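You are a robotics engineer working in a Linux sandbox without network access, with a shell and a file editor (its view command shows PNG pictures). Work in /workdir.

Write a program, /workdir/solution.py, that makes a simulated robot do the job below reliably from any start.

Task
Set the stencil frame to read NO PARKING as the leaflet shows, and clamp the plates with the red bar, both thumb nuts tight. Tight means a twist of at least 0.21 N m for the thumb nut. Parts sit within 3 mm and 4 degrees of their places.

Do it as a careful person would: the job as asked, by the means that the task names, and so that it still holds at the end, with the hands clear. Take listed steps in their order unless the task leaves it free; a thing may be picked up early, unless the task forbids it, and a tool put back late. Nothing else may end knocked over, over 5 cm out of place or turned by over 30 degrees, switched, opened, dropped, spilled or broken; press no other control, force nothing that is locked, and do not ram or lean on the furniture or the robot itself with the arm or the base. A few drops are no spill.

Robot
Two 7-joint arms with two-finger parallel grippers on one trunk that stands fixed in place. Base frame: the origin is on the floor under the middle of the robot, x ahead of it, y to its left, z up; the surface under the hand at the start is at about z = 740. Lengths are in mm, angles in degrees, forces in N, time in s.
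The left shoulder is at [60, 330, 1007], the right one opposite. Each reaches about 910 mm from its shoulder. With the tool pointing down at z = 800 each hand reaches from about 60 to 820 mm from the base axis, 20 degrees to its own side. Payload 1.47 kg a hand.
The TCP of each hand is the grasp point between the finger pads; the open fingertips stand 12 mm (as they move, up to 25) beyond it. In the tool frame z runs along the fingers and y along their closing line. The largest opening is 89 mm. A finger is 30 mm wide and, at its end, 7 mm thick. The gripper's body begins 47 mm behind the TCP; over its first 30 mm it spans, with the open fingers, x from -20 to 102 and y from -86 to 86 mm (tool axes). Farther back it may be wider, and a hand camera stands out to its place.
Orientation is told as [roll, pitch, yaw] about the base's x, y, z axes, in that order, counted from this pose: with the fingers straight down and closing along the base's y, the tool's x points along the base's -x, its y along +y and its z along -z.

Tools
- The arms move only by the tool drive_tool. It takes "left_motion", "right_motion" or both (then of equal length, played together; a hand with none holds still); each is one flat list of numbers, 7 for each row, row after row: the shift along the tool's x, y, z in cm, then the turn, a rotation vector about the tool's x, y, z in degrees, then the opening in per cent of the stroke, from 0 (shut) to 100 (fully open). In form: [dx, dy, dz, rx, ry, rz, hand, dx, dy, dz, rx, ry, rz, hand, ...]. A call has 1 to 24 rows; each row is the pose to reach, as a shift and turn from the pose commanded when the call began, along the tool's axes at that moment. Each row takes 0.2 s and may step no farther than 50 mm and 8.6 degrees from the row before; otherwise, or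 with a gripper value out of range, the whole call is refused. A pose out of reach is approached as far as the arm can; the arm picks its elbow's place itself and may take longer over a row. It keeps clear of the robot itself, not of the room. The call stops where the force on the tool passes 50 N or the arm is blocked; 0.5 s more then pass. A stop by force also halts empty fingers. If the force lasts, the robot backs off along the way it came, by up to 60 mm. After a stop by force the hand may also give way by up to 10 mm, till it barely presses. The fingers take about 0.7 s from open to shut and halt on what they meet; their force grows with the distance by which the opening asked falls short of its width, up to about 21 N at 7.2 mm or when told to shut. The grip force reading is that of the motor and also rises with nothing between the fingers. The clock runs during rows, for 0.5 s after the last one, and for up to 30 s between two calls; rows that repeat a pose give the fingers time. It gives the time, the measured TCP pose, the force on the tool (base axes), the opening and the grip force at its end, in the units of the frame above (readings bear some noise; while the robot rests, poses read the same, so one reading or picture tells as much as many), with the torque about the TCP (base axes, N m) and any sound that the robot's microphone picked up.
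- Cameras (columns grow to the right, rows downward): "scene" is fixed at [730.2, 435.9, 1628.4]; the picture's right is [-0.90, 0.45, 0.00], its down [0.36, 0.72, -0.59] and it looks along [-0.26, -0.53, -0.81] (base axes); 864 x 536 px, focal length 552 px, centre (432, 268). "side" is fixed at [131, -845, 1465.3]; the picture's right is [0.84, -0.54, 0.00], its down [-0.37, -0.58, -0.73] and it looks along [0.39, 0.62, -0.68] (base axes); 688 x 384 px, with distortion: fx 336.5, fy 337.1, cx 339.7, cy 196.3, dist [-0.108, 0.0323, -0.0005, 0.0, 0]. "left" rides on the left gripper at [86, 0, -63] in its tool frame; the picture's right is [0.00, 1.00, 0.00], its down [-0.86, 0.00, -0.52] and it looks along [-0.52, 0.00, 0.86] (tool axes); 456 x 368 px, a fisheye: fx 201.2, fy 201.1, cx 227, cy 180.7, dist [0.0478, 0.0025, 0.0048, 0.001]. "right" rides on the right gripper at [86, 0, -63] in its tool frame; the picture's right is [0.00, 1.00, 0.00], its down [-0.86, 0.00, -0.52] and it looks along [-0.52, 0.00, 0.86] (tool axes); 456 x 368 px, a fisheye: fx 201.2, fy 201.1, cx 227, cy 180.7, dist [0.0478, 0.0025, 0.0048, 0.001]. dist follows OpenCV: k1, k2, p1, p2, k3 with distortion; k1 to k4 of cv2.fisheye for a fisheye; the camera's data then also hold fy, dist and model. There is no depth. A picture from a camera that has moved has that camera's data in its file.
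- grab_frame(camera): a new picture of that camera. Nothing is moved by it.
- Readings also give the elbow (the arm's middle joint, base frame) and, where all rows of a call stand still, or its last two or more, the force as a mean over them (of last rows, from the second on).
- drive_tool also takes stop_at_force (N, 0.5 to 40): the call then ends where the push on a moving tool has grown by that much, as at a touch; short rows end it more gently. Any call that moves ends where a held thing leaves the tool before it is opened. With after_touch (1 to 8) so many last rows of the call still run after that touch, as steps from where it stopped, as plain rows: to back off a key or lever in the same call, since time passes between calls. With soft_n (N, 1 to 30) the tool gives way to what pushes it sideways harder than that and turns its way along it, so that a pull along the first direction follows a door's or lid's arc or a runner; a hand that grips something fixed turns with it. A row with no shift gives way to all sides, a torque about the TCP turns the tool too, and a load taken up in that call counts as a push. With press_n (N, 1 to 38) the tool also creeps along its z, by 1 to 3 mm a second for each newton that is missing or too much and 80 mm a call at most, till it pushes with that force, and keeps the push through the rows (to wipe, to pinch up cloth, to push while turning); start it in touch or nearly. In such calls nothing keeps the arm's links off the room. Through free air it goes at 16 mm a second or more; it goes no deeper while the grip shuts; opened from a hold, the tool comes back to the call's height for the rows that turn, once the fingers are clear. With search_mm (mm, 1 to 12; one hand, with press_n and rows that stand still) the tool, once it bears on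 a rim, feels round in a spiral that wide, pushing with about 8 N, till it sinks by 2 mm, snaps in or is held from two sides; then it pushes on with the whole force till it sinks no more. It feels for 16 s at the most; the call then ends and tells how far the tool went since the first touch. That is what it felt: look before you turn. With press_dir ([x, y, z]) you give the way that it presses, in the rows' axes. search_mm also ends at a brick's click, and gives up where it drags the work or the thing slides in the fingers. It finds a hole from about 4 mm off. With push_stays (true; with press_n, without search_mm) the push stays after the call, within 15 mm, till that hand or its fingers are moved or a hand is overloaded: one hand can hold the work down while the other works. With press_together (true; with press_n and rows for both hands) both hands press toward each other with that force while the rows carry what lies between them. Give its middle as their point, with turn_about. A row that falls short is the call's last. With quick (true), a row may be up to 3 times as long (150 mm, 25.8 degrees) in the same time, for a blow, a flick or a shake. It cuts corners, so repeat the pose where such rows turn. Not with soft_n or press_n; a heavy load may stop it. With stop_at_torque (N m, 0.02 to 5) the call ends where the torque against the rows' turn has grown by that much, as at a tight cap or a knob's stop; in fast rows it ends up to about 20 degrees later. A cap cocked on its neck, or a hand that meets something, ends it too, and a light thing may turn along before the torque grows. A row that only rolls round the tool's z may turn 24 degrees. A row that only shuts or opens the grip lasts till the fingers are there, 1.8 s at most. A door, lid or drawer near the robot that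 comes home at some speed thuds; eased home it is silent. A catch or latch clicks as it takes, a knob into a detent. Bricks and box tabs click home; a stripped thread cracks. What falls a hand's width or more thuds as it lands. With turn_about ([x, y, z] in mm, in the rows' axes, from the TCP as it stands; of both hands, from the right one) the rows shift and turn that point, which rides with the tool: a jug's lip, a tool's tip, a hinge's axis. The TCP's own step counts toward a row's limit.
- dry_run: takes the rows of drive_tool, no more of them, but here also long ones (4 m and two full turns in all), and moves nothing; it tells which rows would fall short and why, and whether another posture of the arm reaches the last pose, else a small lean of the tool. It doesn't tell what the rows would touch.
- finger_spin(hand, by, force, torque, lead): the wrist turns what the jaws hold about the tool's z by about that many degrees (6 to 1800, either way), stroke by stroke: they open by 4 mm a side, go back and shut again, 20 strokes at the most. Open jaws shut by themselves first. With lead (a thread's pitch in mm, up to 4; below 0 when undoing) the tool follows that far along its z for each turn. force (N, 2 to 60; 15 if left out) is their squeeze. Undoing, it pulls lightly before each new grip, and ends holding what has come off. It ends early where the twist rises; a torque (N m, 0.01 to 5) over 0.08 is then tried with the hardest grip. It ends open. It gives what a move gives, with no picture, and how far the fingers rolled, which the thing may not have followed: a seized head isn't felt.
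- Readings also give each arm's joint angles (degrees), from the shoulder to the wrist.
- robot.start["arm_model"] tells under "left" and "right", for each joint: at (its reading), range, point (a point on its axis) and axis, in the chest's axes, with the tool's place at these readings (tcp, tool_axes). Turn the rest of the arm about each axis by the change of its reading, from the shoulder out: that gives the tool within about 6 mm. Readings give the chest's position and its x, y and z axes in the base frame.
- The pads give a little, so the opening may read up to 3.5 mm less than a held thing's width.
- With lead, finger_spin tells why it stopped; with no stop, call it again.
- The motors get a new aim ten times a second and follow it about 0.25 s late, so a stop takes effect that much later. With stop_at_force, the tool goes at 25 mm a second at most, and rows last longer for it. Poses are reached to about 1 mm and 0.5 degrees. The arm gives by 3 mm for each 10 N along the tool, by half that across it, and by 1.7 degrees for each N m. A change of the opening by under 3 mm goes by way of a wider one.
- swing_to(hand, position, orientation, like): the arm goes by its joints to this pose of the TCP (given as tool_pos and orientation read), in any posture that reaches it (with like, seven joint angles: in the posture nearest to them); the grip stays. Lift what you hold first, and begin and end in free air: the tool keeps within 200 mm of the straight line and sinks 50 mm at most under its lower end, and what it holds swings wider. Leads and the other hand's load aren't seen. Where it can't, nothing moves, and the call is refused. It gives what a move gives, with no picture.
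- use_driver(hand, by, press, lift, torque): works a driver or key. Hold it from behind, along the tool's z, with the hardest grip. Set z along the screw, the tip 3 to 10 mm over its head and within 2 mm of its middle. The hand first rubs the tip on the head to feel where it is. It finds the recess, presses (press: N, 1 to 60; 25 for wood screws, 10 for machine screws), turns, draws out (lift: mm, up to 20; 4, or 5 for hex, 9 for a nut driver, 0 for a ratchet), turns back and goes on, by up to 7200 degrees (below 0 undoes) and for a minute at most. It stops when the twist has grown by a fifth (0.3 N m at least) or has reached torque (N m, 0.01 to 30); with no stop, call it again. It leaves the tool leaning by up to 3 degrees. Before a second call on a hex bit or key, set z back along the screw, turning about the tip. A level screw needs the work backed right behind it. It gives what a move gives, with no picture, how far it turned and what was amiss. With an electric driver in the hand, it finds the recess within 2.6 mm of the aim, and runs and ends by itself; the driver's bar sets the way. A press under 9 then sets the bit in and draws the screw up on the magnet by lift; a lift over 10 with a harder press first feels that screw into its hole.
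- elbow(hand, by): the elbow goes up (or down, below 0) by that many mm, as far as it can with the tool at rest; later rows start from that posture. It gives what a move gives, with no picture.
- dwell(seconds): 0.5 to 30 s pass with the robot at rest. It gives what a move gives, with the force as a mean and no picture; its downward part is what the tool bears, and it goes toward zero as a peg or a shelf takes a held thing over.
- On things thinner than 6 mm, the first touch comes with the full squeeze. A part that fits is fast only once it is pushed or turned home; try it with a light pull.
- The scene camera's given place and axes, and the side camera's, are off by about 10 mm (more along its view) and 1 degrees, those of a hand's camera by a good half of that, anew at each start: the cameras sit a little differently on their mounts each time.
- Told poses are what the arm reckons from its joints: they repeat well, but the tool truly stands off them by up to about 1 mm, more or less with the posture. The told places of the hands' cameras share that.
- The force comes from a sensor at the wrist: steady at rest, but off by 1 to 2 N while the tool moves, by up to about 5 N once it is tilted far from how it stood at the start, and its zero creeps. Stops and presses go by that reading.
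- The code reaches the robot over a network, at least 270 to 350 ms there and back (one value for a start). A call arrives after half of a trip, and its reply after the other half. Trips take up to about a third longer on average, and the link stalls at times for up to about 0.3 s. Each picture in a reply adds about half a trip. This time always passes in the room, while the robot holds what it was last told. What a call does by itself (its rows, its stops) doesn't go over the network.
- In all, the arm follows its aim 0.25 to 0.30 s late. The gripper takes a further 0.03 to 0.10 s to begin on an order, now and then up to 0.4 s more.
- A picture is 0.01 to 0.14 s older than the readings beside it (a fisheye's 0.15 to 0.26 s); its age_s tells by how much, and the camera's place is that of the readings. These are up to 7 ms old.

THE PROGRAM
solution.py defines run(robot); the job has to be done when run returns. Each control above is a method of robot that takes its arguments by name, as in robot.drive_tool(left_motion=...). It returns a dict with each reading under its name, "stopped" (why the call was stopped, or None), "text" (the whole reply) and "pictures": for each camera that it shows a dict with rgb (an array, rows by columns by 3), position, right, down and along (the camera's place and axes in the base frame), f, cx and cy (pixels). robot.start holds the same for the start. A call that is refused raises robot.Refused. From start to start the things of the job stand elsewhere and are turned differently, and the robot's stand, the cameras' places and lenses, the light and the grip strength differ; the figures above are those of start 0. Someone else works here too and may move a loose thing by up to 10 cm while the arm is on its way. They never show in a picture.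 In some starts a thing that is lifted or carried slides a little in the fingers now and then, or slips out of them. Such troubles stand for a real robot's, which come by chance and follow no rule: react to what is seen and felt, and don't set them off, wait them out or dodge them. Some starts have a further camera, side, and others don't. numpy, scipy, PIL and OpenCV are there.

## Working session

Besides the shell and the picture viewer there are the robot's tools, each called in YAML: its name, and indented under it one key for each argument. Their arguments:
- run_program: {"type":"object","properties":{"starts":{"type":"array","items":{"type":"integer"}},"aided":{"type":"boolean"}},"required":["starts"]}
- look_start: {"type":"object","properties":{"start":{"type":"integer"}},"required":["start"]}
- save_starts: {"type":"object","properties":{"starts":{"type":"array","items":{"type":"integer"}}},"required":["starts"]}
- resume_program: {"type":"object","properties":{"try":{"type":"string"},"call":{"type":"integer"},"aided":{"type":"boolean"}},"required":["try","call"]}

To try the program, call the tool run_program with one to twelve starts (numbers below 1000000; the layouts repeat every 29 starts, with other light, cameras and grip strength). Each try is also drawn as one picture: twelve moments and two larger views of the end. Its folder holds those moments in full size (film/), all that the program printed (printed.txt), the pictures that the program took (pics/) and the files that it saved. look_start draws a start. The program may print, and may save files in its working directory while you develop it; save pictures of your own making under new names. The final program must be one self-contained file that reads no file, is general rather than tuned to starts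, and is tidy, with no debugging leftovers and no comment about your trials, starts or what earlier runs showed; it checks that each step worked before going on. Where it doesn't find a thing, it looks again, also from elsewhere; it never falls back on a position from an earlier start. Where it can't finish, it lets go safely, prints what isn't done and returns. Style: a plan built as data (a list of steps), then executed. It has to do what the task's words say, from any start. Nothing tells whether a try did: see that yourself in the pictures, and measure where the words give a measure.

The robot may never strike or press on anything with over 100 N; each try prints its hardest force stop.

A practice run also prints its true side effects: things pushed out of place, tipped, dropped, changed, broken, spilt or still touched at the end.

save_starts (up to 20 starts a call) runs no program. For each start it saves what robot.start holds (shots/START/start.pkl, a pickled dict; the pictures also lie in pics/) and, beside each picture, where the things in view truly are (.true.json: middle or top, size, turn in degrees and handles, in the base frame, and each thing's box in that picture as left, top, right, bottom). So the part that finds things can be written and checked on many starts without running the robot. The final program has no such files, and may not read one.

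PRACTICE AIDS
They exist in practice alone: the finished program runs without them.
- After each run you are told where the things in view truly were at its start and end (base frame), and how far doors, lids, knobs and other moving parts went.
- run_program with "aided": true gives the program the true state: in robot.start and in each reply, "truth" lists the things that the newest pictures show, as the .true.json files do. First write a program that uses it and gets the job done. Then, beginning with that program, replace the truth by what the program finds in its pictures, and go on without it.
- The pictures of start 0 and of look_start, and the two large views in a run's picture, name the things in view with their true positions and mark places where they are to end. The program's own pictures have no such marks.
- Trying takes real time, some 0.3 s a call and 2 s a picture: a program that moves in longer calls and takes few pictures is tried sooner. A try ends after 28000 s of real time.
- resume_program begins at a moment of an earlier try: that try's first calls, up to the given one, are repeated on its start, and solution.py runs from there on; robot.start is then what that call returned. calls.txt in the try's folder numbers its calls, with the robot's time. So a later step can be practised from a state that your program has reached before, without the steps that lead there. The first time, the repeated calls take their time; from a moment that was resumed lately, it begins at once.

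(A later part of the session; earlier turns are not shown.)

```bash
cd /workdir && cat src/a_see.py
```

```text
"""Set the stencil frame to NO PARKING and clamp the plates with the red bar and its two thumb nuts.

The parts are found by fitting their edges to pictures of the hand cameras, which are first
calibrated on the frame. PLAN, at the end of the file, lists the leaflet's steps; each is carried
out, checked and, if need be, tried again. Lengths are in mm, angles in degrees, poses are 4 x 4.
"""
from dataclasses import dataclass
from itertools import combinations, product

import cv2
import numpy as np
from numpy.linalg import inv, norm
from scipy.ndimage import gaussian_filter1d
from scipy.optimize import least_squares
from scipy.spatial.transform import Rotation


# ---------------------------------------------------------------------------------------- geometry

def pose(shift=(0, 0, 0), turn=(0, 0, 0)):
    """The pose with this origin and this rotation vector."""
    result = np.eye(4)
    result[:3, :3] = Rotation.from_rotvec(turn, degrees=True).as_matrix()
    result[:3, 3] = shift
    return result


def offset(first, second):
    """Shift and rotation vector that lead from one pose to another, in the first one's axes."""
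    step = inv(first) @ second
    return np.r_[step[:3, 3], Rotation.from_matrix(step[:3, :3]).as_rotvec(degrees=True)]


def between(first, second, share):
    step = share * offset(first, second)
    return first @ pose(step[:3], step[3:])


def placed(where, points):
    return np.asarray(points, float) @ where[:3, :3].T + where[:3, 3]


def raised(where, height):
    return pose((0, 0, height)) @ where


def on_table(x, y, yaw):
    return pose((x, y, TABLE), (0, 0, yaw))


def yaw_of(where):
    return np.degrees(np.arctan2(where[1, 0], where[0, 0]))


def tilt_of(where):
    """The angle between a pose's z axis and the plumb line."""
    return np.degrees(np.arccos(min(1.0, abs(where[2, 2]))))


def apart(first, second):
    """The distance between two poses as seen from above."""
    return norm(first[:2, 3] - second[:2, 3])


def unit(vectors):
    return vectors / (norm(vectors, axis=-1, keepdims=True) + 1e-12)


def corners(boxes):
    return np.array([corner for box in boxes for corner in product(*box)], float)


def rays_hit(eye, points, boxes, length=1.0):
    """Which rays from the eye through the points meet a box, within so many times their length."""
    hit = np.zeros(len(points), bool)
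    way = points - eye
    way[np.abs(way) < 1e-9] = 1e-9
    for box in boxes:
        low, high = (np.array(box, float).T - eye)[:, None] / way
        enter, leave = np.minimum(low, high).max(1), np.maximum(low, high).min(1)
        hit |= (enter < leave) & (leave > 0) & (enter < length)
    return hit


# ------------------------------------------------------------------------------------------- parts
# A part's origin is the middle of its underside. On plates and frame, x runs along the text and
# y towards the letters' tops. Boxes are given by their ranges in x, y and z.

TABLE = 740.0
TEXT = "NO PARKING"
POCKET_PITCH = 51.0
POCKET_FLOOR = 4.5
RIM_TOP = 11.0
STUD_X, STUD_Y, STUD_TOP = 271.0, -34.3, 36.0
SHEET = 2.0
TAB_Y = 43.5
BAR_HEIGHT = 16.0
LEAFLET_SLOPE = 62.0

GREY, BRASS, RED, BLUE = range(4)

O_HALF = [(2, 27.5), (5, 27.5), (12, 20.5), (12, -9), (5, -16), (2, -16)]
O_OTHER_HALF = [(-x, y) for x, y in O_HALF]
STEM = [(-12, -17), (-12, 29)]
BOWL = [(-3, 27.5), (6, 27.5), (12, 21.5), (12, 10), (6, 4), (-3, 4)]
STROKES = {
    " ": [],
    "N": [STEM, [(-10, 28), (10, -16)], [(12, -17), (12, 29)]],
    "O": [O_HALF[1:-1], O_OTHER_HALF[1:-1]],
    "P": [STEM, BOWL],
    "A": [[(-12, -17), (-0.5, 29)], [(5, 15), (12, -17)], [(0, -5), (8, -5)]],
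    "R": [STEM, BOWL, [(3, 1), (11.5, -17)]],
    "K": [STEM, [(-3, 8), (10.5, 29)], [(-1, 9), (11.5, -17)]],
    "I": [[(0, -16), (0, 27.5)], [(-6.5, 27.5), (6.5, 27.5)], [(-6.5, -16), (6.5, -16)]],
    "G": [O_OTHER_HALF[1:-1], [(4, 27.5), (6, 27.5), (11, 21.5)], [(6, 3), (12, 3), (12, -9), (5, -16)]],
}


def edge_points(points, tangent, falling, colour, faces=((0, 0, 0), (0, 0, 0))):
    """Rows of: point, tangent, the way in which the colour falls off, two face normals, colour.

    Points with face normals count only while they lie on the part's outline."""
    columns = [points, tangent, falling, *faces, [colour]]
    return np.hstack([np.broadcast_to(c, (len(points), np.shape(c)[-1])) for c in columns]).astype(float)


def line(start, end, spacing, *rest):
    start, end = np.array(start, float), np.array(end, float)
    count = int(norm(end - start) / spacing)
    share = (np.arange(count) + 1.0) / (count + 1)
    return edge_points(start + share[:, None] * (end - start), unit(end - start), *rest)


def circle(centre, radius, sense, colour, cap=None):
    angle = np.radians(np.arange(0, 360, 11.25))
    out = np.c_[np.cos(angle), np.sin(angle), 0 * angle]
    faces = [(out, (0, 0, cap))] if cap else []
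    return edge_points(centre + radius * out, np.cross(out, (0, 0, 1)), sense * out, colour, *faces)


def outline(box, colour):
    """The twelve edges of a box."""
    edges = []
    for (a, b), i, j in product(combinations(range(3), 2), (0, 1), (0, 1)):
        ends = np.array(box, float).T
        ends[:, a], ends[:, b] = box[a][i], box[b][j]
        faces = np.eye(3)[a] * (2 * i - 1), np.eye(3)[b] * (2 * j - 1)
        edges.append(line(*ends, 3.5 + norm(ends[1] - ends[0]) / 100, faces[0] + faces[1], colour, faces))
    return edges


def frame_edges():
    edges = [line((-289, -47.6, RIM_TOP), (289, -47.6, RIM_TOP), 12, (0, 1, 0), GREY)]
    for side in (-1, 1):
        edges.append(line((-289, side * 51.3, RIM_TOP), (289, side * 51.3, RIM_TOP), 12, (0, side, 0), GREY))
        edges.append(line((side * 289, -45, POCKET_FLOOR), (side * 289, 45, POCKET_FLOOR), 3, (side, 0, 0), GREY))
    for index in range(len(TEXT)):
        window = placed(pocket(index), [(-20.5, -24.2, 0), (20.5, -24.2, 0), (20.5, 36, 0), (-20.5, 36, 0)])
        for start, end in zip(window, np.roll(window, -1, 0)):
            edges.append(line(start, end, 7, np.cross((0, 0, 1), end - start), GREY))
    return edges


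def pocket(index):
    """Where the plate for this letter of the text belongs in the frame."""
    return pose(((index - (len(TEXT) - 1) / 2) * POCKET_PITCH, 0, POCKET_FLOOR))


class Shape:
    def __init__(self, boxes, edges, screens=None):
        self.boxes = boxes
        self.edges = np.vstack(edges)
        self.screens = boxes if screens is None else screens  # what may hide its own edges


PLATE_BOXES = [((-23.6, 23.6), (-45.1, 45.1), (1.2, SHEET)), ((-19.5, 19.5), (42, 45), (SHEET, 20))]
BAR_BOX = ((-286, 286), (-9, 9), (0, BAR_HEIGHT))
HANDLES = [(sorted((side * 266, side * 284)), (-8, 40), (POCKET_FLOOR, 23)) for side in (-1, 1)]
STUDS = [((x - 3, x + 3), (STUD_Y - 3, STUD_Y + 3), (POCKET_FLOOR, STUD_TOP)) for x in (-STUD_X, STUD_X)]
DIVIDERS = [((x - 1.2, x + 1.2), (-23, 46), (POCKET_FLOOR, RIM_TOP)) for x in POCKET_PITCH * np.arange(-5, 6)]

PLATE = Shape(PLATE_BOXES, [edge for box in PLATE_BOXES for edge in outline(box, BRASS)])
FRAME = Shape([((-289, 289), (-53, 53), (0, RIM_TOP))] + HANDLES + STUDS, frame_edges(), HANDLES + STUDS + DIVIDERS)
BAR = Shape([BAR_BOX], outline(BAR_BOX, RED) + [circle((x, 0, BAR_HEIGHT), 4, -1, RED) for x in (-STUD_X, STUD_X)], [])
NUT = Shape([((-14, 14), (-14, 14), (0, 18))],
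            [circle((0, 0, 18), 5.5, -1, BLUE), circle((0, 0, 17.5), 13.3, 1, BLUE, cap=1),
             circle((0, 0, 6.3), 13.3, 1, BLUE, cap=-1)], [])
# The leaflet's origin is the middle of its lower edge; y runs up the sheet and z out of it.
LEAFLET = Shape([((-210, 210), (0, 297), (-3, 0))],
                [line((-210, 0, 0), (210, 0, 0), 15, (0, -1, 0), GREY)]
                + [line((x, 0, 0), (x, 200, 0), 10, (x, 0, 0), GREY) for x in (-210, 210)], [])


# ------------------------------------------------------------------------------------------ seeing

CAMERA_MOUNT = pose((86.15, 0, -62.7), (0, -31.13, 0)) @ pose(turn=(0, 0, 90))

# How far a fit may stray from its first guess: along and about the part's x, y and z.
LYING = (20, 20, 0.3, 0.15, 0.15, 20)
UNCALIBRATED = (20, 20, 10, 1.5, 1.5, 5)
ANYHOW = (20, 20, 15, 15, 15, 20)


def fingertip(opening):
    """How far the fingertips stand beyond the TCP."""
    return np.interp(opening, (0, 26, 40, 65, 89), (25, 25, 24, 20, 12.5))


def hand_boxes(opening):
    """What of the hand shows in its own camera, in the tool's axes."""
    tip, half = fingertip(opening), opening / 2
    boxes = [((-45, 45), (-90, 90), (-150, -45))]
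    for side in (-1, 1):
        for inner, outer, width, back in ((-0.5, 9, 16, -1), (-0.5, 17, 17, 16), (-3, 45, 20, 44)):
            across = sorted((side * (half + inner), side * (half + outer)))
            boxes.append(((-width, width), across, (-60, tip - back)))
    return boxes


class View:
    """A picture from a hand's fisheye camera."""

    def __init__(self, picture, arm):
        self.arm = arm
        self.hand = hand_boxes(arm.opening)
        self.focal = np.array([picture["f"], picture["fy"]])
        self.centre = np.array([picture["cx"], picture["cy"]])
        self.lens = np.r_[np.asarray(picture["dist"])[::-1], 1.0]
        axes = Rotation.from_matrix(np.c_[picture["right"], picture["down"], picture["along"]])
        self.tool = between(arm.pose, pose(picture["position"], axes.as_rotvec(degrees=True)) @ inv(CAMERA_MOUNT), 0.5)

        rgb = np.asarray(picture["rgb"], np.float32)
        patches = cv2.blur(rgb, (5, 5))[::4, ::4].reshape(-1, 3)
        plain = patches[(patches.min(1) > np.maximum(25, 0.6 * patches.max(1))) & (patches.max(1) < 240)]
        red, green, blue = cv2.split(rgb / np.median(plain / plain[:, 1:2], axis=0))
        self.colours = [np.minimum(np.minimum(red, green), blue), green - blue - 0.2 * (red - green),
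                        red - green - 0.5 * (green - blue), blue - red]
        self.colours[BRASS] -= np.maximum(green - red, 0)
        self.light = np.maximum(red, blue) + 25

    @property
    def camera(self):
        return self.tool @ self.arm.mount

    def project(self, points):
        local = placed(inv(self.camera), points)
        aside = norm(local[..., :2], axis=-1, keepdims=True) + 1e-9
        angle = np.arctan2(aside, local[..., 2:])
        return self.centre + self.focal * local[..., :2] / aside * angle * np.polyval(self.lens, angle ** 2)

    def in_picture(self, pixels):
        inside = (pixels > 5) & (pixels < np.array(self.light.shape[::-1]) - 6)
        return inside.all(-1) & (norm((pixels - self.centre) / self.focal, axis=-1) < 1.09)

    def shows(self, points, screens=()):
        """Which points are in the picture and hidden by neither the hand nor a (pose, boxes) pair."""
        shown = self.in_picture(self.project(points))
        for where, boxes in [(self.tool, self.hand), *screens]:
            back = inv(where)
            shown[shown] = ~rays_hit(placed(back, self.camera[:3, 3]), placed(back, points[shown]), boxes)
        return shown

    def share(self, colour):
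        """A picture of how surely each pixel has that colour, from 0 to 1."""
        return np.clip((self.colours[colour] / self.light - 0.08) / 0.14, 0, 1)

    def match_edges(self, shape, where, span, screens):
        """Seek the shape's edges within span mm of where they should be.

        Gives for each point in view: how it moves across its edge as the part moves, how many
        pixels off the edge was found, and whether it was."""
        point, tangent, falling, face_a, face_b, colour = np.hsplit(shape.edges, [3, 6, 9, 12, 15])
        eye = placed(inv(where), self.camera[:3, 3])
        sight = unit(eye - point)
        across = unit(np.cross(tangent, sight))
        across *= np.sign((across * falling).sum(1, keepdims=True))
        turning = (face_a * sight).sum(1) * (face_b * sight).sum(1) < 0
        keep = np.where(face_a.any(1), turning & ~rays_hit(eye, point + 1.5 * across, shape.screens, 2.0),
                        ~rays_hit(eye, point - across, shape.screens))
        keep &= ~rays_hit(eye, point + 0.2 * across, shape.screens)
        keep &= (sight @ where[2, :3] > 0.4) & self.shows(placed(where, point), screens)
        for other, boxes in screens:
            if boxes is shape.boxes:  # no edge shows against another part of the same kind
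                step = inv(other) @ where
                keep &= ~rays_hit(placed(step, eye), placed(step, point + 1.5 * across), boxes, np.inf)
        if not keep.any():
            return np.zeros((0, 6)), np.zeros(0), np.zeros(0, bool)
        point, tangent, across, colour = point[keep], tangent[keep], across[keep], colour[keep, 0]

        pixel = self.project(placed(where, point))
        along = unit(self.project(placed(where, point + 0.1 * tangent)) - pixel)
        normal = along[:, ::-1] * (1, -1)
        scale = 10 * ((self.project(placed(where, point + 0.1 * across)) - pixel) * normal).sum(1, keepdims=True)
        normal, scale = normal * np.sign(scale), np.abs(scale)
        reach = np.maximum(span * scale, 2.0)
        steps = np.arange(-np.ceil(reach.max()) - 2.5, np.ceil(reach.max()) + 2.6, 0.25)
        profile = np.zeros((len(point), len(steps)))
        for which in np.unique(colour):
            rows = colour == which
            for beside in (-1.5, -0.5, 0.5, 1.5):
                grid = (pixel + beside * along)[rows, None] + steps[:, None] * normal[rows, None]
                profile[rows] += sample(self.colours[int(which)], grid) / 4

        slope = -gaussian_filter1d(profile, 2.5, axis=1, order=1)
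        peaks = (slope >= np.roll(slope, 1, 1)) & (slope >= np.roll(slope, -1, 1)) & (np.abs(steps) <= reach)
        rows = np.arange(len(point))
        best = 9 + np.argmax((peaks * slope * (1 - 0.4 * np.abs(steps) / reach))[:, 9:-9], axis=1)
        before, at, after = (slope[rows, best + k] for k in (-1, 0, 1))
        miss = steps[best] + 0.125 * (before - after) / np.minimum(before - 2 * at + after, -1e-6)
        inner, outer = profile[rows, best - 8], profile[rows, best + 8]
        found = peaks[rows, best] & (inner - outer > np.maximum(9, np.where(colour == GREY, 0.12, 0.4) * inner))
        return scale * np.c_[across, np.radians(np.cross(point, across))], miss, found


def sample(image, pixels):
    return cv2.remap(image, pixels.astype(np.float32), None, cv2.INTER_LINEAR, borderMode=cv2.BORDER_REPLICATE)


@dataclass
class Fit:
    pose: np.ndarray
    support: float  # the share of the edge points in view that lie on an edge in the picture


def fit(shape, guess, views, slack, span=6.0, screens=()):
    """Move the shape from the guessed pose till its edges lie on those in the pictures."""
    where, firmness = guess, 1 / np.array(slack, float) ** 2
    for reach in (span, span, span / 2, span / 4, 1.0, 1.0):
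        matches = [view.match_edges(shape, where, reach, screens) for view in views]
        motion, miss, found = (np.concatenate(column) for column in zip(*matches))
        if found.sum() < 12:
            return Fit(guess, 0.0)
        motion, miss, step = motion[found], miss[found], np.zeros(6)
        strayed = offset(guess, where)
        scale = norm(motion[:, :3], axis=1)
        for narrowing in (1, 2, 3, 5, 8):
            tolerance = np.maximum(0.3, scale * reach / narrowing)
            weighted = motion.T * 6 / (1 + ((miss - motion @ step) / tolerance) ** 2) ** 2
            step = np.linalg.solve(weighted @ motion + np.diag(firmness), weighted @ miss - firmness * strayed)
        where = where @ pose(step[:3], step[3:])
    return Fit(where, np.sum(np.abs(miss - motion @ step) < 0.4 + 0.6 * scale) / len(found))


def best_of(fits):
    return max(fits, key=lambda found: found.support, default=Fit(np.eye(4), 0.0))


class TopView:
    """A level grid in front of the robot, on which pictures are laid and searched for patterns."""
    CELL = 3.0

    def __init__(self, height, near=None, radius=0):
        low, high = ((120, -900), (1080, 900)) if near is None else (near[:2, 3] - radius, near[:2, 3] + radius)
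        x, y = np.meshgrid(*(np.arange(a, b, self.CELL) for a, b in zip(low, high)))
        self.points = np.dstack([x, y, np.full_like(x, TABLE + height)])

    def lay(self, views, image_of):
        """The mean of what the views show of each cell; steep, close views count most."""
        total, weights = np.zeros((2, *self.points.shape[:2]), np.float32)
        coarse = self.points[1::3, 1::3]
        for view in views:
            sight = view.camera[:3, 3] - coarse
            weight = view.shows(coarse.reshape(-1, 3)).reshape(coarse.shape[:2]) * unit(sight)[..., 2] ** 6
            weight = cv2.resize(weight, total.shape[::-1], interpolation=cv2.INTER_NEAREST)
            total += weight * sample(image_of(view), view.project(self.points))
            weights += weight
        return total / np.maximum(weights, 1e-9), weights > 0.003

    def search(self, image, pattern, yaws, count, spacing):
        """The poses at which the image is most like the pattern, best first, with their scores.

        The pattern is painted from rectangles (x range, y range, 1 for high or -1 for low)."""
        half = int(max(np.hypot(np.abs(xs).max(), np.abs(ys).max()) for xs, ys, _ in pattern) / self.CELL) + 1
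        cells = self.CELL * np.dstack(np.meshgrid(*[np.arange(-half, half + 1)] * 2))
        score, best_yaw = np.full(image.shape, -1, np.float32), np.zeros(image.shape)
        for yaw in yaws:
            x, y = np.moveaxis(cells @ pose(turn=(0, 0, yaw))[:2, :2], 2, 0)
            paint = np.zeros(x.shape, np.float32)
            for xs, ys, value in pattern:
                paint[(x > xs[0]) & (x < xs[1]) & (y > ys[0]) & (y < ys[1])] = value
            paint /= np.where(paint > 0, np.sum(paint > 0), np.sum(paint < 0))
            match = cv2.filter2D(image.astype(np.float32), -1, paint, borderType=cv2.BORDER_CONSTANT)
            best_yaw[match > score] = yaw
            score = np.maximum(score, match)
        places = []
        while len(places) < count and score.max() > 0.12:
            cell = np.unravel_index(score.argmax(), score.shape)
            places.append(on_table(*self.points[cell][:2], best_yaw[cell]))
            score[norm(self.points - self.points[cell], axis=2) < spacing] = -1
        return places


def find_frame(view, slack, near=None, filled=(), screens=()):
    """The frame: light metal round ten dark windows, with the studs' rail the wider one."""
    top = TopView(POCKET_FLOOR, near, 420)
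    grey, shown = top.lay([view], lambda v: 40 * np.log(cv2.blur(v.colours[GREY], (2, 2)) + 10))
    ground = cv2.medianBlur(np.where(shown, grey, np.percentile(grey[shown], 40)).astype(np.uint8), 71)
    pattern = [((-304, 304), (-66, 66), -1), ((-289, 289), (-52, 52), 1)]
    for index in range(len(TEXT)):
        x = pocket(index)[0, 3]
        pattern.append(((x - 23, x + 23), (-45, 45), -1) if index in filled else ((x - 20, x + 20), (-24, 36), -1))
    yaws = np.arange(0, 180, 2) if near is None else yaw_of(near) + np.arange(-20, 21, 2)
    metal = shown * np.clip((grey - ground) / 16, 0, 1)
    guesses = [guess for half_turn in ((0, 180) if near is None else (0,))
               for guess in top.search(metal, pattern, yaws + half_turn, 3, 30)]
    rough = best_of(fit(FRAME, guess, [view], slack, span, screens) for guess in guesses for span in (4, 10))
    shifts = POCKET_PITCH * np.arange(-2, 2.1, 0.25)
    return best_of(fit(FRAME, rough.pose @ pose((shift, 0, 0)), [view], slack, 5, screens) for shift in shifts)


def find_leaflet(views):
    """The leaflet: a white sheet that rises from the dark table."""
    top = TopView(0)
    grey, shown = top.lay(views, lambda view: view.colours[GREY])
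    white = shown * (np.clip(grey / np.percentile(grey[shown], 35) - 1.2, 0, 1) - 0.5)
    pattern = [((-250, 250), (-30, 20), -1), ((-210, 210), (0, 40), 1)]
    guesses = top.search(white, pattern, np.arange(-135, -44, 3), 6, 60)
    return best_of(fit(LEAFLET, guess @ pose((0, 0, 2), (LEAFLET_SLOPE, 0, 0)), views, (20, 20, 20, 2, 5, 5), 15)
                   for guess in guesses)


def stencil(letter):
    """The letter's cut-out as a picture over LETTER_GRID."""
    fine = np.zeros(8 * np.array(LETTER_GRID.shape[:2]), np.uint8)
    for stroke in STROKES[letter]:
        cv2.polylines(fine, [np.int32((stroke - LETTER_GRID[0, 0, :2]) * 4 + 4)], False, 255, 25)
    return cv2.GaussianBlur(fine, (0, 0), 4)[4::8, 4::8].ravel() / 255


LETTER_GRID = np.dstack(np.meshgrid(np.arange(-19.0, 20, 2), np.arange(-37.0, 38, 2), SHEET))
STENCILS = {letter: stencil(letter) for letter in STROKES}


def read_letter(where, views, screens):
    """The letter cut into the plate at this pose, and how like its stencil it looks, up to 1."""
    points = placed(where, LETTER_GRID).reshape(-1, 3)
    total, weights = np.zeros((2, len(points)))
    for view in views:
        sight = view.camera[:3, 3] - where[:3, 3]
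        sharpness = (max(0.0, sight @ where[:3, 2]) * 1e4 / norm(sight) ** 3) ** 2
        weight = sharpness * view.shows(points, [(where, PLATE_BOXES[1:]), *screens])
        if weight.any():
            brass = sample(view.colours[BRASS], view.project(points)[None])[0]
            total += weight * np.clip(1 - brass / max(5.0, np.percentile(brass[weight > 0], 70)), 0, 1)
            weights += weight
    shown = weights > 0
    if shown.mean() < 0.6:
        return None, 0.0
    cut = total[shown] / weights[shown]
    shading = np.c_[points[shown, :2], np.ones(len(cut))]
    columns = np.column_stack([cut] + [cutout[shown] for cutout in STENCILS.values()])
    cut, *cutouts = (columns - shading @ np.linalg.lstsq(shading, columns, rcond=None)[0]).T
    likeness = dict(zip(STENCILS, unit(np.array(cutouts)) @ unit(cut)))
    likeness[" "] = 1 - 7 * np.abs(cut).mean()
    return max(likeness.items(), key=lambda item: item[1])


def fit_loose(shape, guess, views, screens, span=6.0):
    """Fit a part as lying flat or, where that is clearly worse, as lying askew on something."""
    flat = fit(shape, pose(guess[:3, 3], (0, 0, yaw_of(guess))), views, LYING, span, screens)
    if flat.support > 0.9:
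        return flat
    askew = best_of(fit(shape, start, views, ANYHOW, reach, screens)
                    for start in (guess, flat.pose) for reach in (0.6 * span, 1.5 * span))
    sunk = placed(askew.pose, corners(shape.boxes))[:, 2].min() < TABLE - 3
    return askew if askew.support > flat.support + 0.1 and not sunk else flat


@dataclass(eq=False)
class Part:
    name: str  # a plate's letter, "bar" or "nut"
    shape: Shape
    pose: np.ndarray


def identify_plate(guess, views, screens):
    """The plate that lies about here, either way round, or None."""
    readings = []
    for half_turn in (0, 180):
        found = fit_loose(PLATE, guess @ pose(turn=(0, 0, half_turn)), views, screens)
        letter, likeness = read_letter(found.pose, views, screens)
        if found.support > 0.55 and likeness > 0.65:
            readings.append((found.support + likeness, Part(letter, PLATE, found.pose)))
    return max(readings, key=lambda reading: reading[0], default=(0, None))[1]


def find_plates(views, screens, near=None):
    top = TopView(SHEET, near, 250)
    brass, _ = top.lay(views, lambda view: view.share(BRASS))
    pattern = [((-32, 32), (-54, 54), -1), ((-23.5, 23.5), (-45, 45), 1), ((-15, 15), (-30, 30), 0)]
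    plates = []
    for guess in top.search(brass, pattern, range(0, 180, 6), 20, 44):
        close = sorted(views, key=lambda view: apart(view.camera, guess))
        close = [view for view in close if view.shows(placed(guess, corners(PLATE.boxes)), screens).mean() > 0.5][:3]
        plate = identify_plate(guess, close, screens) if close else None
        if plate and all(apart(plate.pose, other.pose) > 20 for other in plates):
            plates.append(plate)
    return plates


def find_bar(views, screens):
    top = TopView(BAR_HEIGHT - 3)
    red, _ = top.lay(views, lambda view: view.share(RED))
    pattern = [((-330, 330), (-25, 25), -1), ((-286, 286), (-11, 11), 1)]
    found = best_of(fit_loose(BAR, guess, views, screens, 12)
                    for guess in top.search(red, pattern, np.arange(0, 180, 1.5), 1, 50))
    return [Part("bar", BAR, found.pose)] if found.support > 0.5 else []


def find_nuts(views, screens, near=None):
    top = TopView(14, near, 250)
    blue, _ = top.lay(views, lambda view: view.share(BLUE))
    pattern = [((-26, 26), (-26, 26), -1), ((-19, 19), (-19, 19), 0), ((-13, 13), (-13, 13), 1)]
    fits = [fit_loose(NUT, guess, views, screens) for guess in top.search(blue, pattern, [0], 5, 26)]
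    return [Part("nut", NUT, found.pose) for found in fits if found.support > 0.6]
```

```bash
cd /workdir && for f in dev/mk.sh dev/wrap.py dev/x1.py dev/ed.py dev/lg.sh dev/lv.py dev/zoom.py dev/truth.py; do echo "=== $f"; cat $f; done; ls runs
```

```text
=== dev/mk.sh
#!/bin/bash
# mk.sh final | mk.sh [resume-tuple [explore-file]]
cd /workdir
cat src/a_see.py src/b_move.py src/c_job.py > dev/prog.py
if [ "$1" = final ]; then cp dev/prog.py solution.py; else (cat dev/prog.py; sed "s/@RESUME@/${1:-None}/" dev/wrap.py; [ -n "$2" ] && cat $2) > solution.py; fi
python3 -c "import solution" 
=== dev/wrap.py


# ==== development wrapper
import pickle, time, os, sys, traceback
np.set_printoptions(precision=2, suppress=True, linewidth=200)
RESUME = @RESUME@
import builtins
def print(*a):
    with open('log.txt', 'a') as f: builtins.print(*a, file=f)
    if not str(a[0]).startswith((' ', 'STEP')): builtins.print(*[str(x)[:150] for x in a])
LOG = dict(views=[], calls=0, clock=0.0)
SH = dict(PLATE=PLATE, BAR=BAR, NUT=NUT, FRAME=FRAME, LEAFLET=LEAFLET)
def shname(s): return [k for k, v in SH.items() if v is s][0] if any(v is s for v in SH.values()) else '?'
def p6(w): return np.r_[w[:3, 3], Rotation.from_matrix(w[:3, :3]).as_euler('xyz', degrees=True)]
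class Spy:
    def __init__(s, r): s.r = r; s.start = r.start; s.Refused = r.Refused
    def __getattr__(s, name):
        def f(**kw):
            LOG['calls'] += 1
            rep = getattr(s.r, name)(**kw)
            LOG['clock'] = rep.get('clock', LOG['clock'])
            who = [fr.name for fr in traceback.extract_stack()[-6:-1] if fr.name not in ('call', 'drive', 'carry_out', 'run', 'g', 'look')]
            if name != 'grab_frame':
                hs = [h for h in ('left', 'right') if h + '_motion' in kw or kw.get('hand') == h]
                print(f"  c{LOG['calls']} t{LOG['clock']} {name[:5]} {'>'.join(who[-3:])}", *[f"{h[0]} {rep[h+'_tool_pos']} {rep[h+'_orientation']} F{rep[h+'_wrist_force']} T{rep[h+'_torque']} o{rep[h+'_opening']}/{rep[h+'_finger_force']} q{np.round(rep[h+'_joint angles']).astype(int)}" for h in hs], ('STOP ' + str(rep['stopped']).replace('the force on the tool changed by as much as was asked','touch').split('; the commanded')[0]) if rep['stopped'] else '')
                extra = [l for l in rep['text'].split('\n') if not l.startswith(('left_', 'right_', 'clock', 'chest', 'left joints', 'right joints', 'stopped in'))]
                if extra: print('   TEXT', ' | '.join(extra))
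            return rep
        return f
_look = Hands.look
def look(self, arm):
    rep = self.robot.grab_frame(camera=arm.name); pic = rep['pictures'][arm.name]
    LOG['views'].append(dict(pic=pic, name=arm.name, pose=arm.pose, opening=arm.opening, mount=arm.mount, truth=rep.get('truth'), call=LOG['calls'], who=sys._getframe(1).f_code.co_name, fits=[]))
    print(f"  c{LOG['calls']} view {len(LOG['views'])-1} {arm.name} {LOG['views'][-1]['who']}")
    return View(pic, arm)
Hands.look = look
_ra = Arm.reckon_aim
def ra(self, path, stopped):
    e = p6(self.pose @ DOWN) - p6(path[-1] @ DOWN); print(f"   miss {self.name[0]} {e}"); _ra(self, path, stopped)
Arm.reckon_aim = ra
_fit = fit
def fit(shape, guess, views, slack, span=6.0, screens=()):
    r = _fit(shape, guess, views, slack, span, screens)
    names = [fr.name for fr in traceback.extract_stack()]
    if not any(n.startswith('find_') for n in names):
        print(f"   fit {shname(shape)} {r.support:.2f} d{offset(guess, r.pose)} at{p6(r.pose)}")
        if LOG['views']: LOG['views'][-1]['fits'].append((shname(shape), guess, r.pose, r.support, slack, span, list(screens)))
    return r
def state(job):
    P = lambda p: (p.name, shname(p.shape), p.pose)
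    return dict(frame=job.frame, leaflet=job.leaflet, loose=[P(p) for p in job.loose], fitted={k: P(p) for k, p in job.fitted.items()}, mounts=[a.mount for a in job.arms], grips=[a.grip for a in job.arms], calls=LOG['calls'])
def run(robot):
    job = Job(Spy(robot)); first = 0; states = {}; t0 = time.time()
    if RESUME:
        first = RESUME[1]; s = pickle.load(open(f'/workdir/runs/{RESUME[0]}/states.pkl', 'rb'))[first]
        P = lambda t: Part(t[0], SH[t[1]], t[2])
        job.frame, job.leaflet, job.loose, job.fitted = s['frame'], s['leaflet'], [P(t) for t in s['loose']], {k: P(t) for k, t in s['fitted'].items()}
        for a, m, g in zip(job.arms, s['mounts'], s['grips']): a.mount, a.grip = m, g
        LOG['calls'] = s['calls']
    try:
        if 'explore' in globals(): return explore(job)
        for number, step in list(enumerate(PLAN))[first:]:
            states[number] = state(job)
            print(f"STEP {number} {step[0]} after call {LOG['calls']} t={LOG['clock']} real={time.time()-t0:.0f}")
            if not carry_out(job, *step):
                print('GAVE UP'); break
            if number == 1:
                print(' mounts', *[offset(CAMERA_MOUNT, a.mount) for a in job.arms]); print(' frame', p6(job.frame), 'leaflet', p6(job.leaflet))
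                print(' parts', [(p.name, *np.round(p6(p.pose)[[0, 1, 5]]).astype(int).tolist()) for p in job.loose])
        else:
            states[len(PLAN)] = state(job); print(f"ALL DONE calls {LOG['calls']} t={LOG['clock']} real={time.time()-t0:.0f}")
    finally:
        pickle.dump(states, open('states.pkl', 'wb'))
        for v in LOG['views']: v['pic'] = dict(v['pic'], rgb=cv2.imencode('.png', np.asarray(v['pic']['rgb']))[1])
        pickle.dump(LOG['views'], open('views.pkl', 'wb'))
=== dev/x1.py
PLAN[2:12]=[]; PLAN[-1:]=[]
=== dev/ed.py
def edit(path, *pairs):
    path='/workdir/'+path; s=open(path).read()
    for a,b in zip(pairs[::2],pairs[1::2]):
        if isinstance(a,tuple):
            i=s.index(a[0]); j=s.index(a[1],i+1) if a[1] else len(s); s=s[:i]+b+s[j:]
        else:
            assert s.count(a)==1,(s.count(a),a); s=s.replace(a,b)
    open(path,'w').write(s)
=== dev/lg.sh
#!/bin/bash
# lg.sh run step [lines]
awk -v s="STEP $2 " 'index($0,"STEP")==1{f=index($0,s)==1} f' $(ls -d /workdir/runs/$1* | tail -1)/log.txt | sed -E 's/ +/ /g; s/, /,/g; s/\[ /[/g; s/ \]/]/g' | cut -c1-${4:-220} | head -${3:-60}
=== dev/lv.py
import sys,pickle,glob; sys.path.insert(0,'/workdir/dev')
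from prog import *
from types import SimpleNamespace as NS
np.set_printoptions(precision=2,suppress=True,linewidth=200)
SH = dict(PLATE=PLATE, BAR=BAR, NUT=NUT, FRAME=FRAME, LEAFLET=LEAFLET)
def p6(w): return np.r_[w[:3, 3], Rotation.from_matrix(w[:3, :3]).as_euler('xyz', degrees=True)]
def rundir(r): return sorted(glob.glob(f'/workdir/runs/{r}*'))[-1]
def load(r): return pickle.load(open(rundir(r)+'/views.pkl','rb'))
def states(r): return pickle.load(open(rundir(r)+'/states.pkl','rb'))
def mk(e,mount=None):
    pic=dict(e['pic'],rgb=cv2.imdecode(e['pic']['rgb'],1))
    v=View(pic,NS(pose=e['pose'],opening=e['opening'],mount=e['mount'] if mount is None else mount,side=1 if e['name']=='left' else -1,name=e['name'])); v.rgb=pic['rgb']; return v
def draw(v,fits,z=2,span=1.0):
    im=cv2.resize(v.rgb[...,::-1],None,fx=z,fy=z,interpolation=cv2.INTER_CUBIC)
    for shape,where,screens in fits:
        cap={}
        def tr(frame,ev,arg):
            if ev=='return' and frame.f_code.co_name=='match_edges': cap.update(frame.f_locals)
        sys.setprofile(tr); v.match_edges(shape,where,span,screens); sys.setprofile(None)
        if 'found' not in cap: continue
        for px,f,m,sc in zip(cap['pixel'],cap['found'],cap['miss'],cap['scale'][:,0]):
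            cv2.circle(im,tuple(np.int32(((px+.5)*z-.5)*16)),20,(0,255,0) if f and abs(m)<.4+.6*sc else (255,0,255) if f else (0,0,255),-1,cv2.LINE_AA,4)
    return im
if __name__=='__main__':
    L=load(sys.argv[1]); ims=[]
    for i in sys.argv[2:]:
        e=L[int(i)]; best={}
        for f in e['fits']:
            if f[0] not in best or f[3]>=best[f[0]][3]: best[f[0]]=f
        ims.append(draw(mk(e),[(SH[f[0]],f[2],f[6]) for f in best.values()],2 if len(sys.argv)<5 else 1.5))
    if len(ims)>2:
        ims+=[0*ims[0]]*(len(ims)%2); im=np.vstack([np.hstack(ims[i:i+2]) for i in range(0,len(ims),2)])
    else: im=np.hstack(ims)
    cv2.imwrite('/workdir/v/a.png',im)
=== dev/zoom.py
from lv import *
L=load(sys.argv[1]); ims=[]
x0,y0,x1,y1,z=map(int,sys.argv[2].split(','))
for i in sys.argv[3:]:
    e=L[int(i)]; best={}
    for f in e['fits']:
        if f[0] not in best or f[3]>=best[f[0]][3]: best[f[0]]=f
    ims.append(draw(mk(e),[(SH[f[0]],f[2],f[6]) for f in best.values()],z)[y0*z:y1*z,x0*z:x1*z])
cv2.imwrite('/workdir/v/a.png',np.hstack(ims))
=== dev/truth.py
import json, glob
def truth(s):
    T={}
    for f in glob.glob(f'/workdir/shots/{s}/pics/*.true.json'):
        for t in json.load(open(f))['things']: T[(t['name'],tuple(t['centre']))]=t
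    return list(T.values())
003_start24
004_start0
005_start0
007_start0
008_start0
009_start0
009_start10
010_start10
010_start24
010_start28
```

View /workdir/start0/pics/000_scene.png

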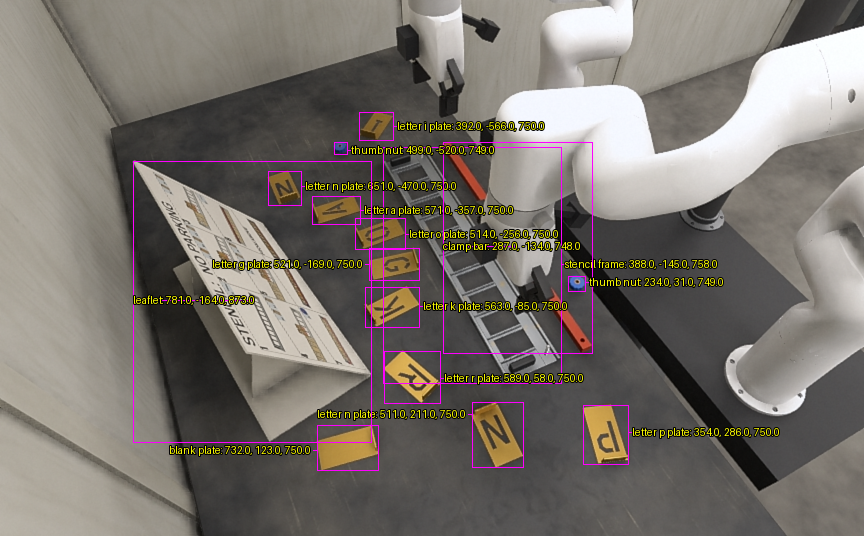

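```bash
cd /workdir && dev/lg.sh 010_start10 3 60 330; ls runs/010_start10 runs/010_start10/film
```

```text
STEP 3 screw on the first nut after call 39 t=90.4 real=195
 c40 t95.8 drive park>travel>follow r [390.0,-534.7,908.8] [-0.3,0.0,-151.5] F[0.0,0.0,-0.3] T[0.0,0.01,0.01] o31.6/0.1 q[-22 -11 -10 139 -2 52 -59] 
 miss r [0. -0.78 -1.2 -0.3 0. 0.2]
 c41 t98.3 drive go>travel>follow l [484.4,270.2,815.2] [0.2,0.0,-134.9] F[0.0,-0.1,-0.1] T[0.02,0.03,-0.01] o41.6/0.1 q[0 7 8 137 -1 36 54] 
 miss l [-0.48 -0.02 -0.39 0.21 0.01 0.1]
 c42 view 16 left pick
 fit NUT 0.98 d[0.59 -0.28 -0.01 0. 0. -0.] at[485.46 269.94 740.58 0. 0. -0.]
 c43 t101.6 drive fetch>pick>lower l [484.8,270.4,769.9] [0.1,0.0,-134.8] F[0.3,0.3,0.2] T[-0.04,0.04,-0.02] o41.6/0.0 q[1 14 7 138 -3 29 56] 
 miss l [-0.66 0.46 -0.68 0.1 -0. 0.2]
 c44 t103.0 drive fetch>pick>set_grip l [484.8,270.4,770.0] [0.1,0.0,-134.8] F[0.2,0.2,0.0] T[-0.04,0.03,-0.02] o27.2/27.8 q[1 14 7 138 -3 29 56] 
 miss l [-0.56 0.39 -0.48 0.09 -0. 0.17]
 c45 t104.5 drive lift>move>follow l [484.9,270.1,815.0] [0.1,0.0,-134.9] F[0.2,-0.1,-0.3] T[0.02,0.04,-0.01] o27.2/27.6 q[1 7 7 137 -1 36 54] 
 miss l [-0.38 0.04 -0.4 0.07 -0. 0.04]
 c46 t107.1 drive go>travel>follow l [524.5,202.8,830.2] [0.0,0.0,165.1] F[0.1,0.1,-0.1] T[0.01,0.04,-0.01] o27.2/27.4 q[0 14 15 125 -5 42 4] 
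 miss l [0.01 0.27 -0.22 -0.1 0. 0.25]
 c47 view 17 left carry
 fit NUT 0.98 d[-0.25 -0.36 -0. -0.07 0.41 -0.] at[524.23 202.68 800.63 0.01 0.5 -60.11]
 fit NUT 0.98 d[-0.25 -0.36 -0. -0.07 0.42 -0.] at[524.23 202.68 800.63 0.01 0.51 -60.11]
 fit NUT 0.98 d[-0.24 -0.36 -0. -0.08 0.41 -0.] at[524.23 202.68 800.63 0.01 0.5 -60.11]
 fit FRAME 0.83 d[0.59 0.43 -0.01 -0.06 0.02 0.05] at[564.59 -68.43 739.99 -0.06 0.02 -88.84]
 c48 t109.0 drive screw_on_nut>move>follow l [525.3,202.0,810.3] [0.1,0.3,164.8] F[0.1,0.0,-0.3] T[0.0,0.02,-0.02] o27.2/27.7 q[1 16 15 125 -6 39 5] 
 miss l [0.28 -0.02 -0.25 -0.24 -0.04 -0.05]
 c49 t112.2 drive screw_on_nut>lower l [525.0,201.9,799.5] [0.2,0.3,164.9] F[0.3,0.5,-2.6] T[-0.24,0.1,0.01] o27.2/28.1 q[1 18 14 126 -7 37 5] 
 miss l [-0.02 -0.12 -0.05 -0.14 -0.04 0.05]
 nut bottom over stud [0.03 -0.04 -6.05 0.07 0.13 0.05]
 c50 view 18 left screw_on_nut
 c51 t177.0 finge <module>>screw_on_nut l [523.9,202.3,797.7] [-0.3,-0.3,-25.5] F[0.4,0.5,0.1] T[-0.06,0.08,-0.02] o41.2/0.1 q[-25 23 41 125 -23 39 -174] 
 TEXT fingers rolled: 1090.0 | strokes: 7
 nut bottom over stud [-0.49 -0.38 -7.85 -1.34 0.12 169.64] {'stopped': None,'clock': 177.0,'fingers rolled': 1090.0,'strokes': 7,'pictures': {}}
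 c52 view 19 left screw_on_nut
 fit NUT 0.97 d[-0.1 0.06 -9.81 0.11 -0.42 0.] at[524.84 201.92 766.31 0.11 -0.42 -60.35]
 c53 t238.4 finge <module>>screw_on_nut l [522.9,202.4,796.9] [-0.9,0.3,-26.2] F[0.6,-0.2,0.0] T[0.05,0.1,-0.01] o41.2/0.0 q[-24 23 40 125 -21 40 -176] 
 TEXT fingers rolled: 900.0 | strokes: 6
 nut bottom over stud [-1.15 -1.63 -8.65 -1.22 1.38 168.95] {'stopped': None,'clock': 238.4,'fingers rolled': 900.0,'strokes': 6,'pictures': {}}
 c54 view 20 left screw_on_nut
 fit NUT 0.86 d[0.08 -0.18 -13.56 0.8 -0.42 -0.] at[524.73 201.65 762.57 0.8 -0.42 -60.35]
 c55 t307.0 finge <module>>screw_on_nut l [521.7,203.0,796.2] [0.5,1.2,45.0] F[0.3,-0.2,-0.2] T[0.05,0.06,0.0] o41.2/0.0 q[-12 20 27 125 -13 39 -111] STOP the twist at the wrist rose to the torque asked for
 TEXT fingers rolled: 849.0 | strokes: 7 | stopped: the twist at the wrist rose to the torque asked for
 nut bottom over stud [-2.83 -2.54 -9.35 -0.45 -0.96 -119.85] {'stopped': 'the twist at the wrist rose to the torque asked for','clock': 307.0,'fingers rolled': 849.0,'strokes': 7,'pictures': {}}
 c56 view 21 left screw_on_nut
 fit NUT 0.81 d[-1.41 -0.57 -16.49 2.14 -4.62 0.] at[523.64 202.75 759.63 2.15 -4.62 -60.44]
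 c57 t308.7 drive screw_on_nut>let_go>set_grip l [521.7,203.0,796.2] [0.5,1.2,45.0] F[0.3,0.2,0.2] T[0.01,0.06,0.0] o41.2/0.1 q[-12 20 27 125 -13 39 -111] 
 miss l [0. 0. 0. 0. 0. 0.]
 c58 t310.2 drive lift>move>follow l [521.2,203.3,841.2] [0.5,1.2,45.0] F[0.4,0.1,0.1] T[0.01,0.06,-0.01] o41.2/0.1 q[-14 14 29 124 -8 45 -114] 
 miss l [-0.5 0.3 0. 0. 0. 0.]
 c59 view 22 left screw_on_nut
ALL DONE calls 59 t=310.2 real=659
runs/010_start10:
calls.txt
film
film.png
log.txt
pics
printed.txt
solution.py
states.pkl
views.pkl

runs/010_start10/film:
00_0s.png
01_20s.png
02_25s.png
03_38s.png
04_51s.png
05_70s.png
06_75s.png
07_87s.png
08_102s.png
09_177s.png
10_238s.png
11_311s.png
```

```bash
cd /workdir && python3 dev/lv.py 010_start10 17 19 21 22 && cp v/a.png v/b.png; dev/lg.sh 010_start24 3 60 300 | grep -v miss | tail -22; cat runs/010_start10/printed.txt | tail -30 | cut -c1-400; ls pics v
```

```text
 nut bottom over stud [0.46 1.39 -3.5 -1.38 -1.06 -149.95] {'stopped': None,'clock': 178.3,'fingers rolled': 1050.0,'strokes': 7,'pictures': {}}
 c52 view 19 right screw_on_nut
 fit NUT 0.95 d[0.38 0.08 -9.82 -0.99 0.74 -0.] at[425.24 -270.56 766.59 -0.99 0.74 129.15]
 c53 t239.1 finge <module>>screw_on_nut r [424.1,-271.5,800.1] [-0.4,0.1,39.4] F[-0.2,-0.1,-0.1] T[0.01,-0.06,0.02] o41.3/0.1 q[2 -1 7 150 -1 31 150] 
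 TEXT fingers rolled: 900.0 | strokes: 6
 nut bottom over stud [0.46 1.95 -5.9 -0.38 -0.48 -149.76] {'stopped': None,'clock': 239.1,'fingers rolled': 900.0,'strokes': 6,'pictures': {}}
 c54 view 20 right screw_on_nut
 fit NUT 0.94 d[0.32 0.11 -12.62 -1.23 0.77 -0.] at[425.26 -270.63 763.79 -1.23 0.77 129.15]
 c55 t300.4 finge <module>>screw_on_nut r [424.8,-271.8,797.9] [0.3,0.8,39.2] F[0.1,-0.1,0.0] T[0.01,-0.03,0.0] o41.3/0.1 q[4 0 5 149 0 32 150] 
 TEXT fingers rolled: 900.0 | strokes: 6
 nut bottom over stud [0.15 1.96 -8.09 0.78 0.19 -149.96] {'stopped': None,'clock': 300.4,'fingers rolled': 900.0,'strokes': 6,'pictures': {}}
 c56 view 21 right screw_on_nut
 fit NUT 0.97 d[0.11 0.05 -15.35 -1.01 0.29 0.] at[425.44 -270.75 761.06 -1.01 0.29 129.16]
 c57 t325.3 finge <module>>screw_on_nut r [424.0,-271.7,796.9] [0.6,0.2,101.5] F[0.4,-0.2,-0.3] T[0.02,0.03,-0.01] o41.3/0.0 q[4 0 5 149 0 31 88] STOP the twist at the wrist rose to the torque asked for
 TEXT fingers rolled: 132.0 | strokes: 3 | stopped: the twist at the wrist rose to the torque asked for
 nut bottom over stud [0.17 2.5 -9.1 0.97 -0.08 -87.66] {'stopped': 'the twist at the wrist rose to the torque asked for','clock': 325.3,'fingers rolled': 132.0,'strokes': 3,'pictures': {}}
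 c58 view 22 right screw_on_nut
 fit NUT 0.97 d[0.26 1. -14.97 -3.45 -0.19 -0.01] at[424.61 -271.24 761.44 -3.45 -0.19 129.16]
 c59 t327.2 drive screw_on_nut>let_go>set_grip r [424.0,-271.7,796.9] [0.6,0.2,101.5] F[0.3,-0.2,-0.2] T[0.01,0.01,0.0] o41.3/0.1 q[4 0 5 149 0 31 88] 
 c60 t328.7 drive lift>move>follow r [423.6,-271.4,841.4] [0.6,0.2,101.5] F[0.2,-0.4,-0.5] T[0.06,0.0,-0.01] o41.3/0.1 q[4 -7 5 147 1 40 87] 
 c61 view 23 right screw_on_nut
ALL DONE calls 61 t=328.7 real=710
ALL DONE calls 59 t=310.2 real=659
pics:

v:
a.png
b.png
m0.png
m1.png
m2.png
m3.png
s0_left.png
s0_right.png
s0_scene.png
s0_side.png
x.npy
```

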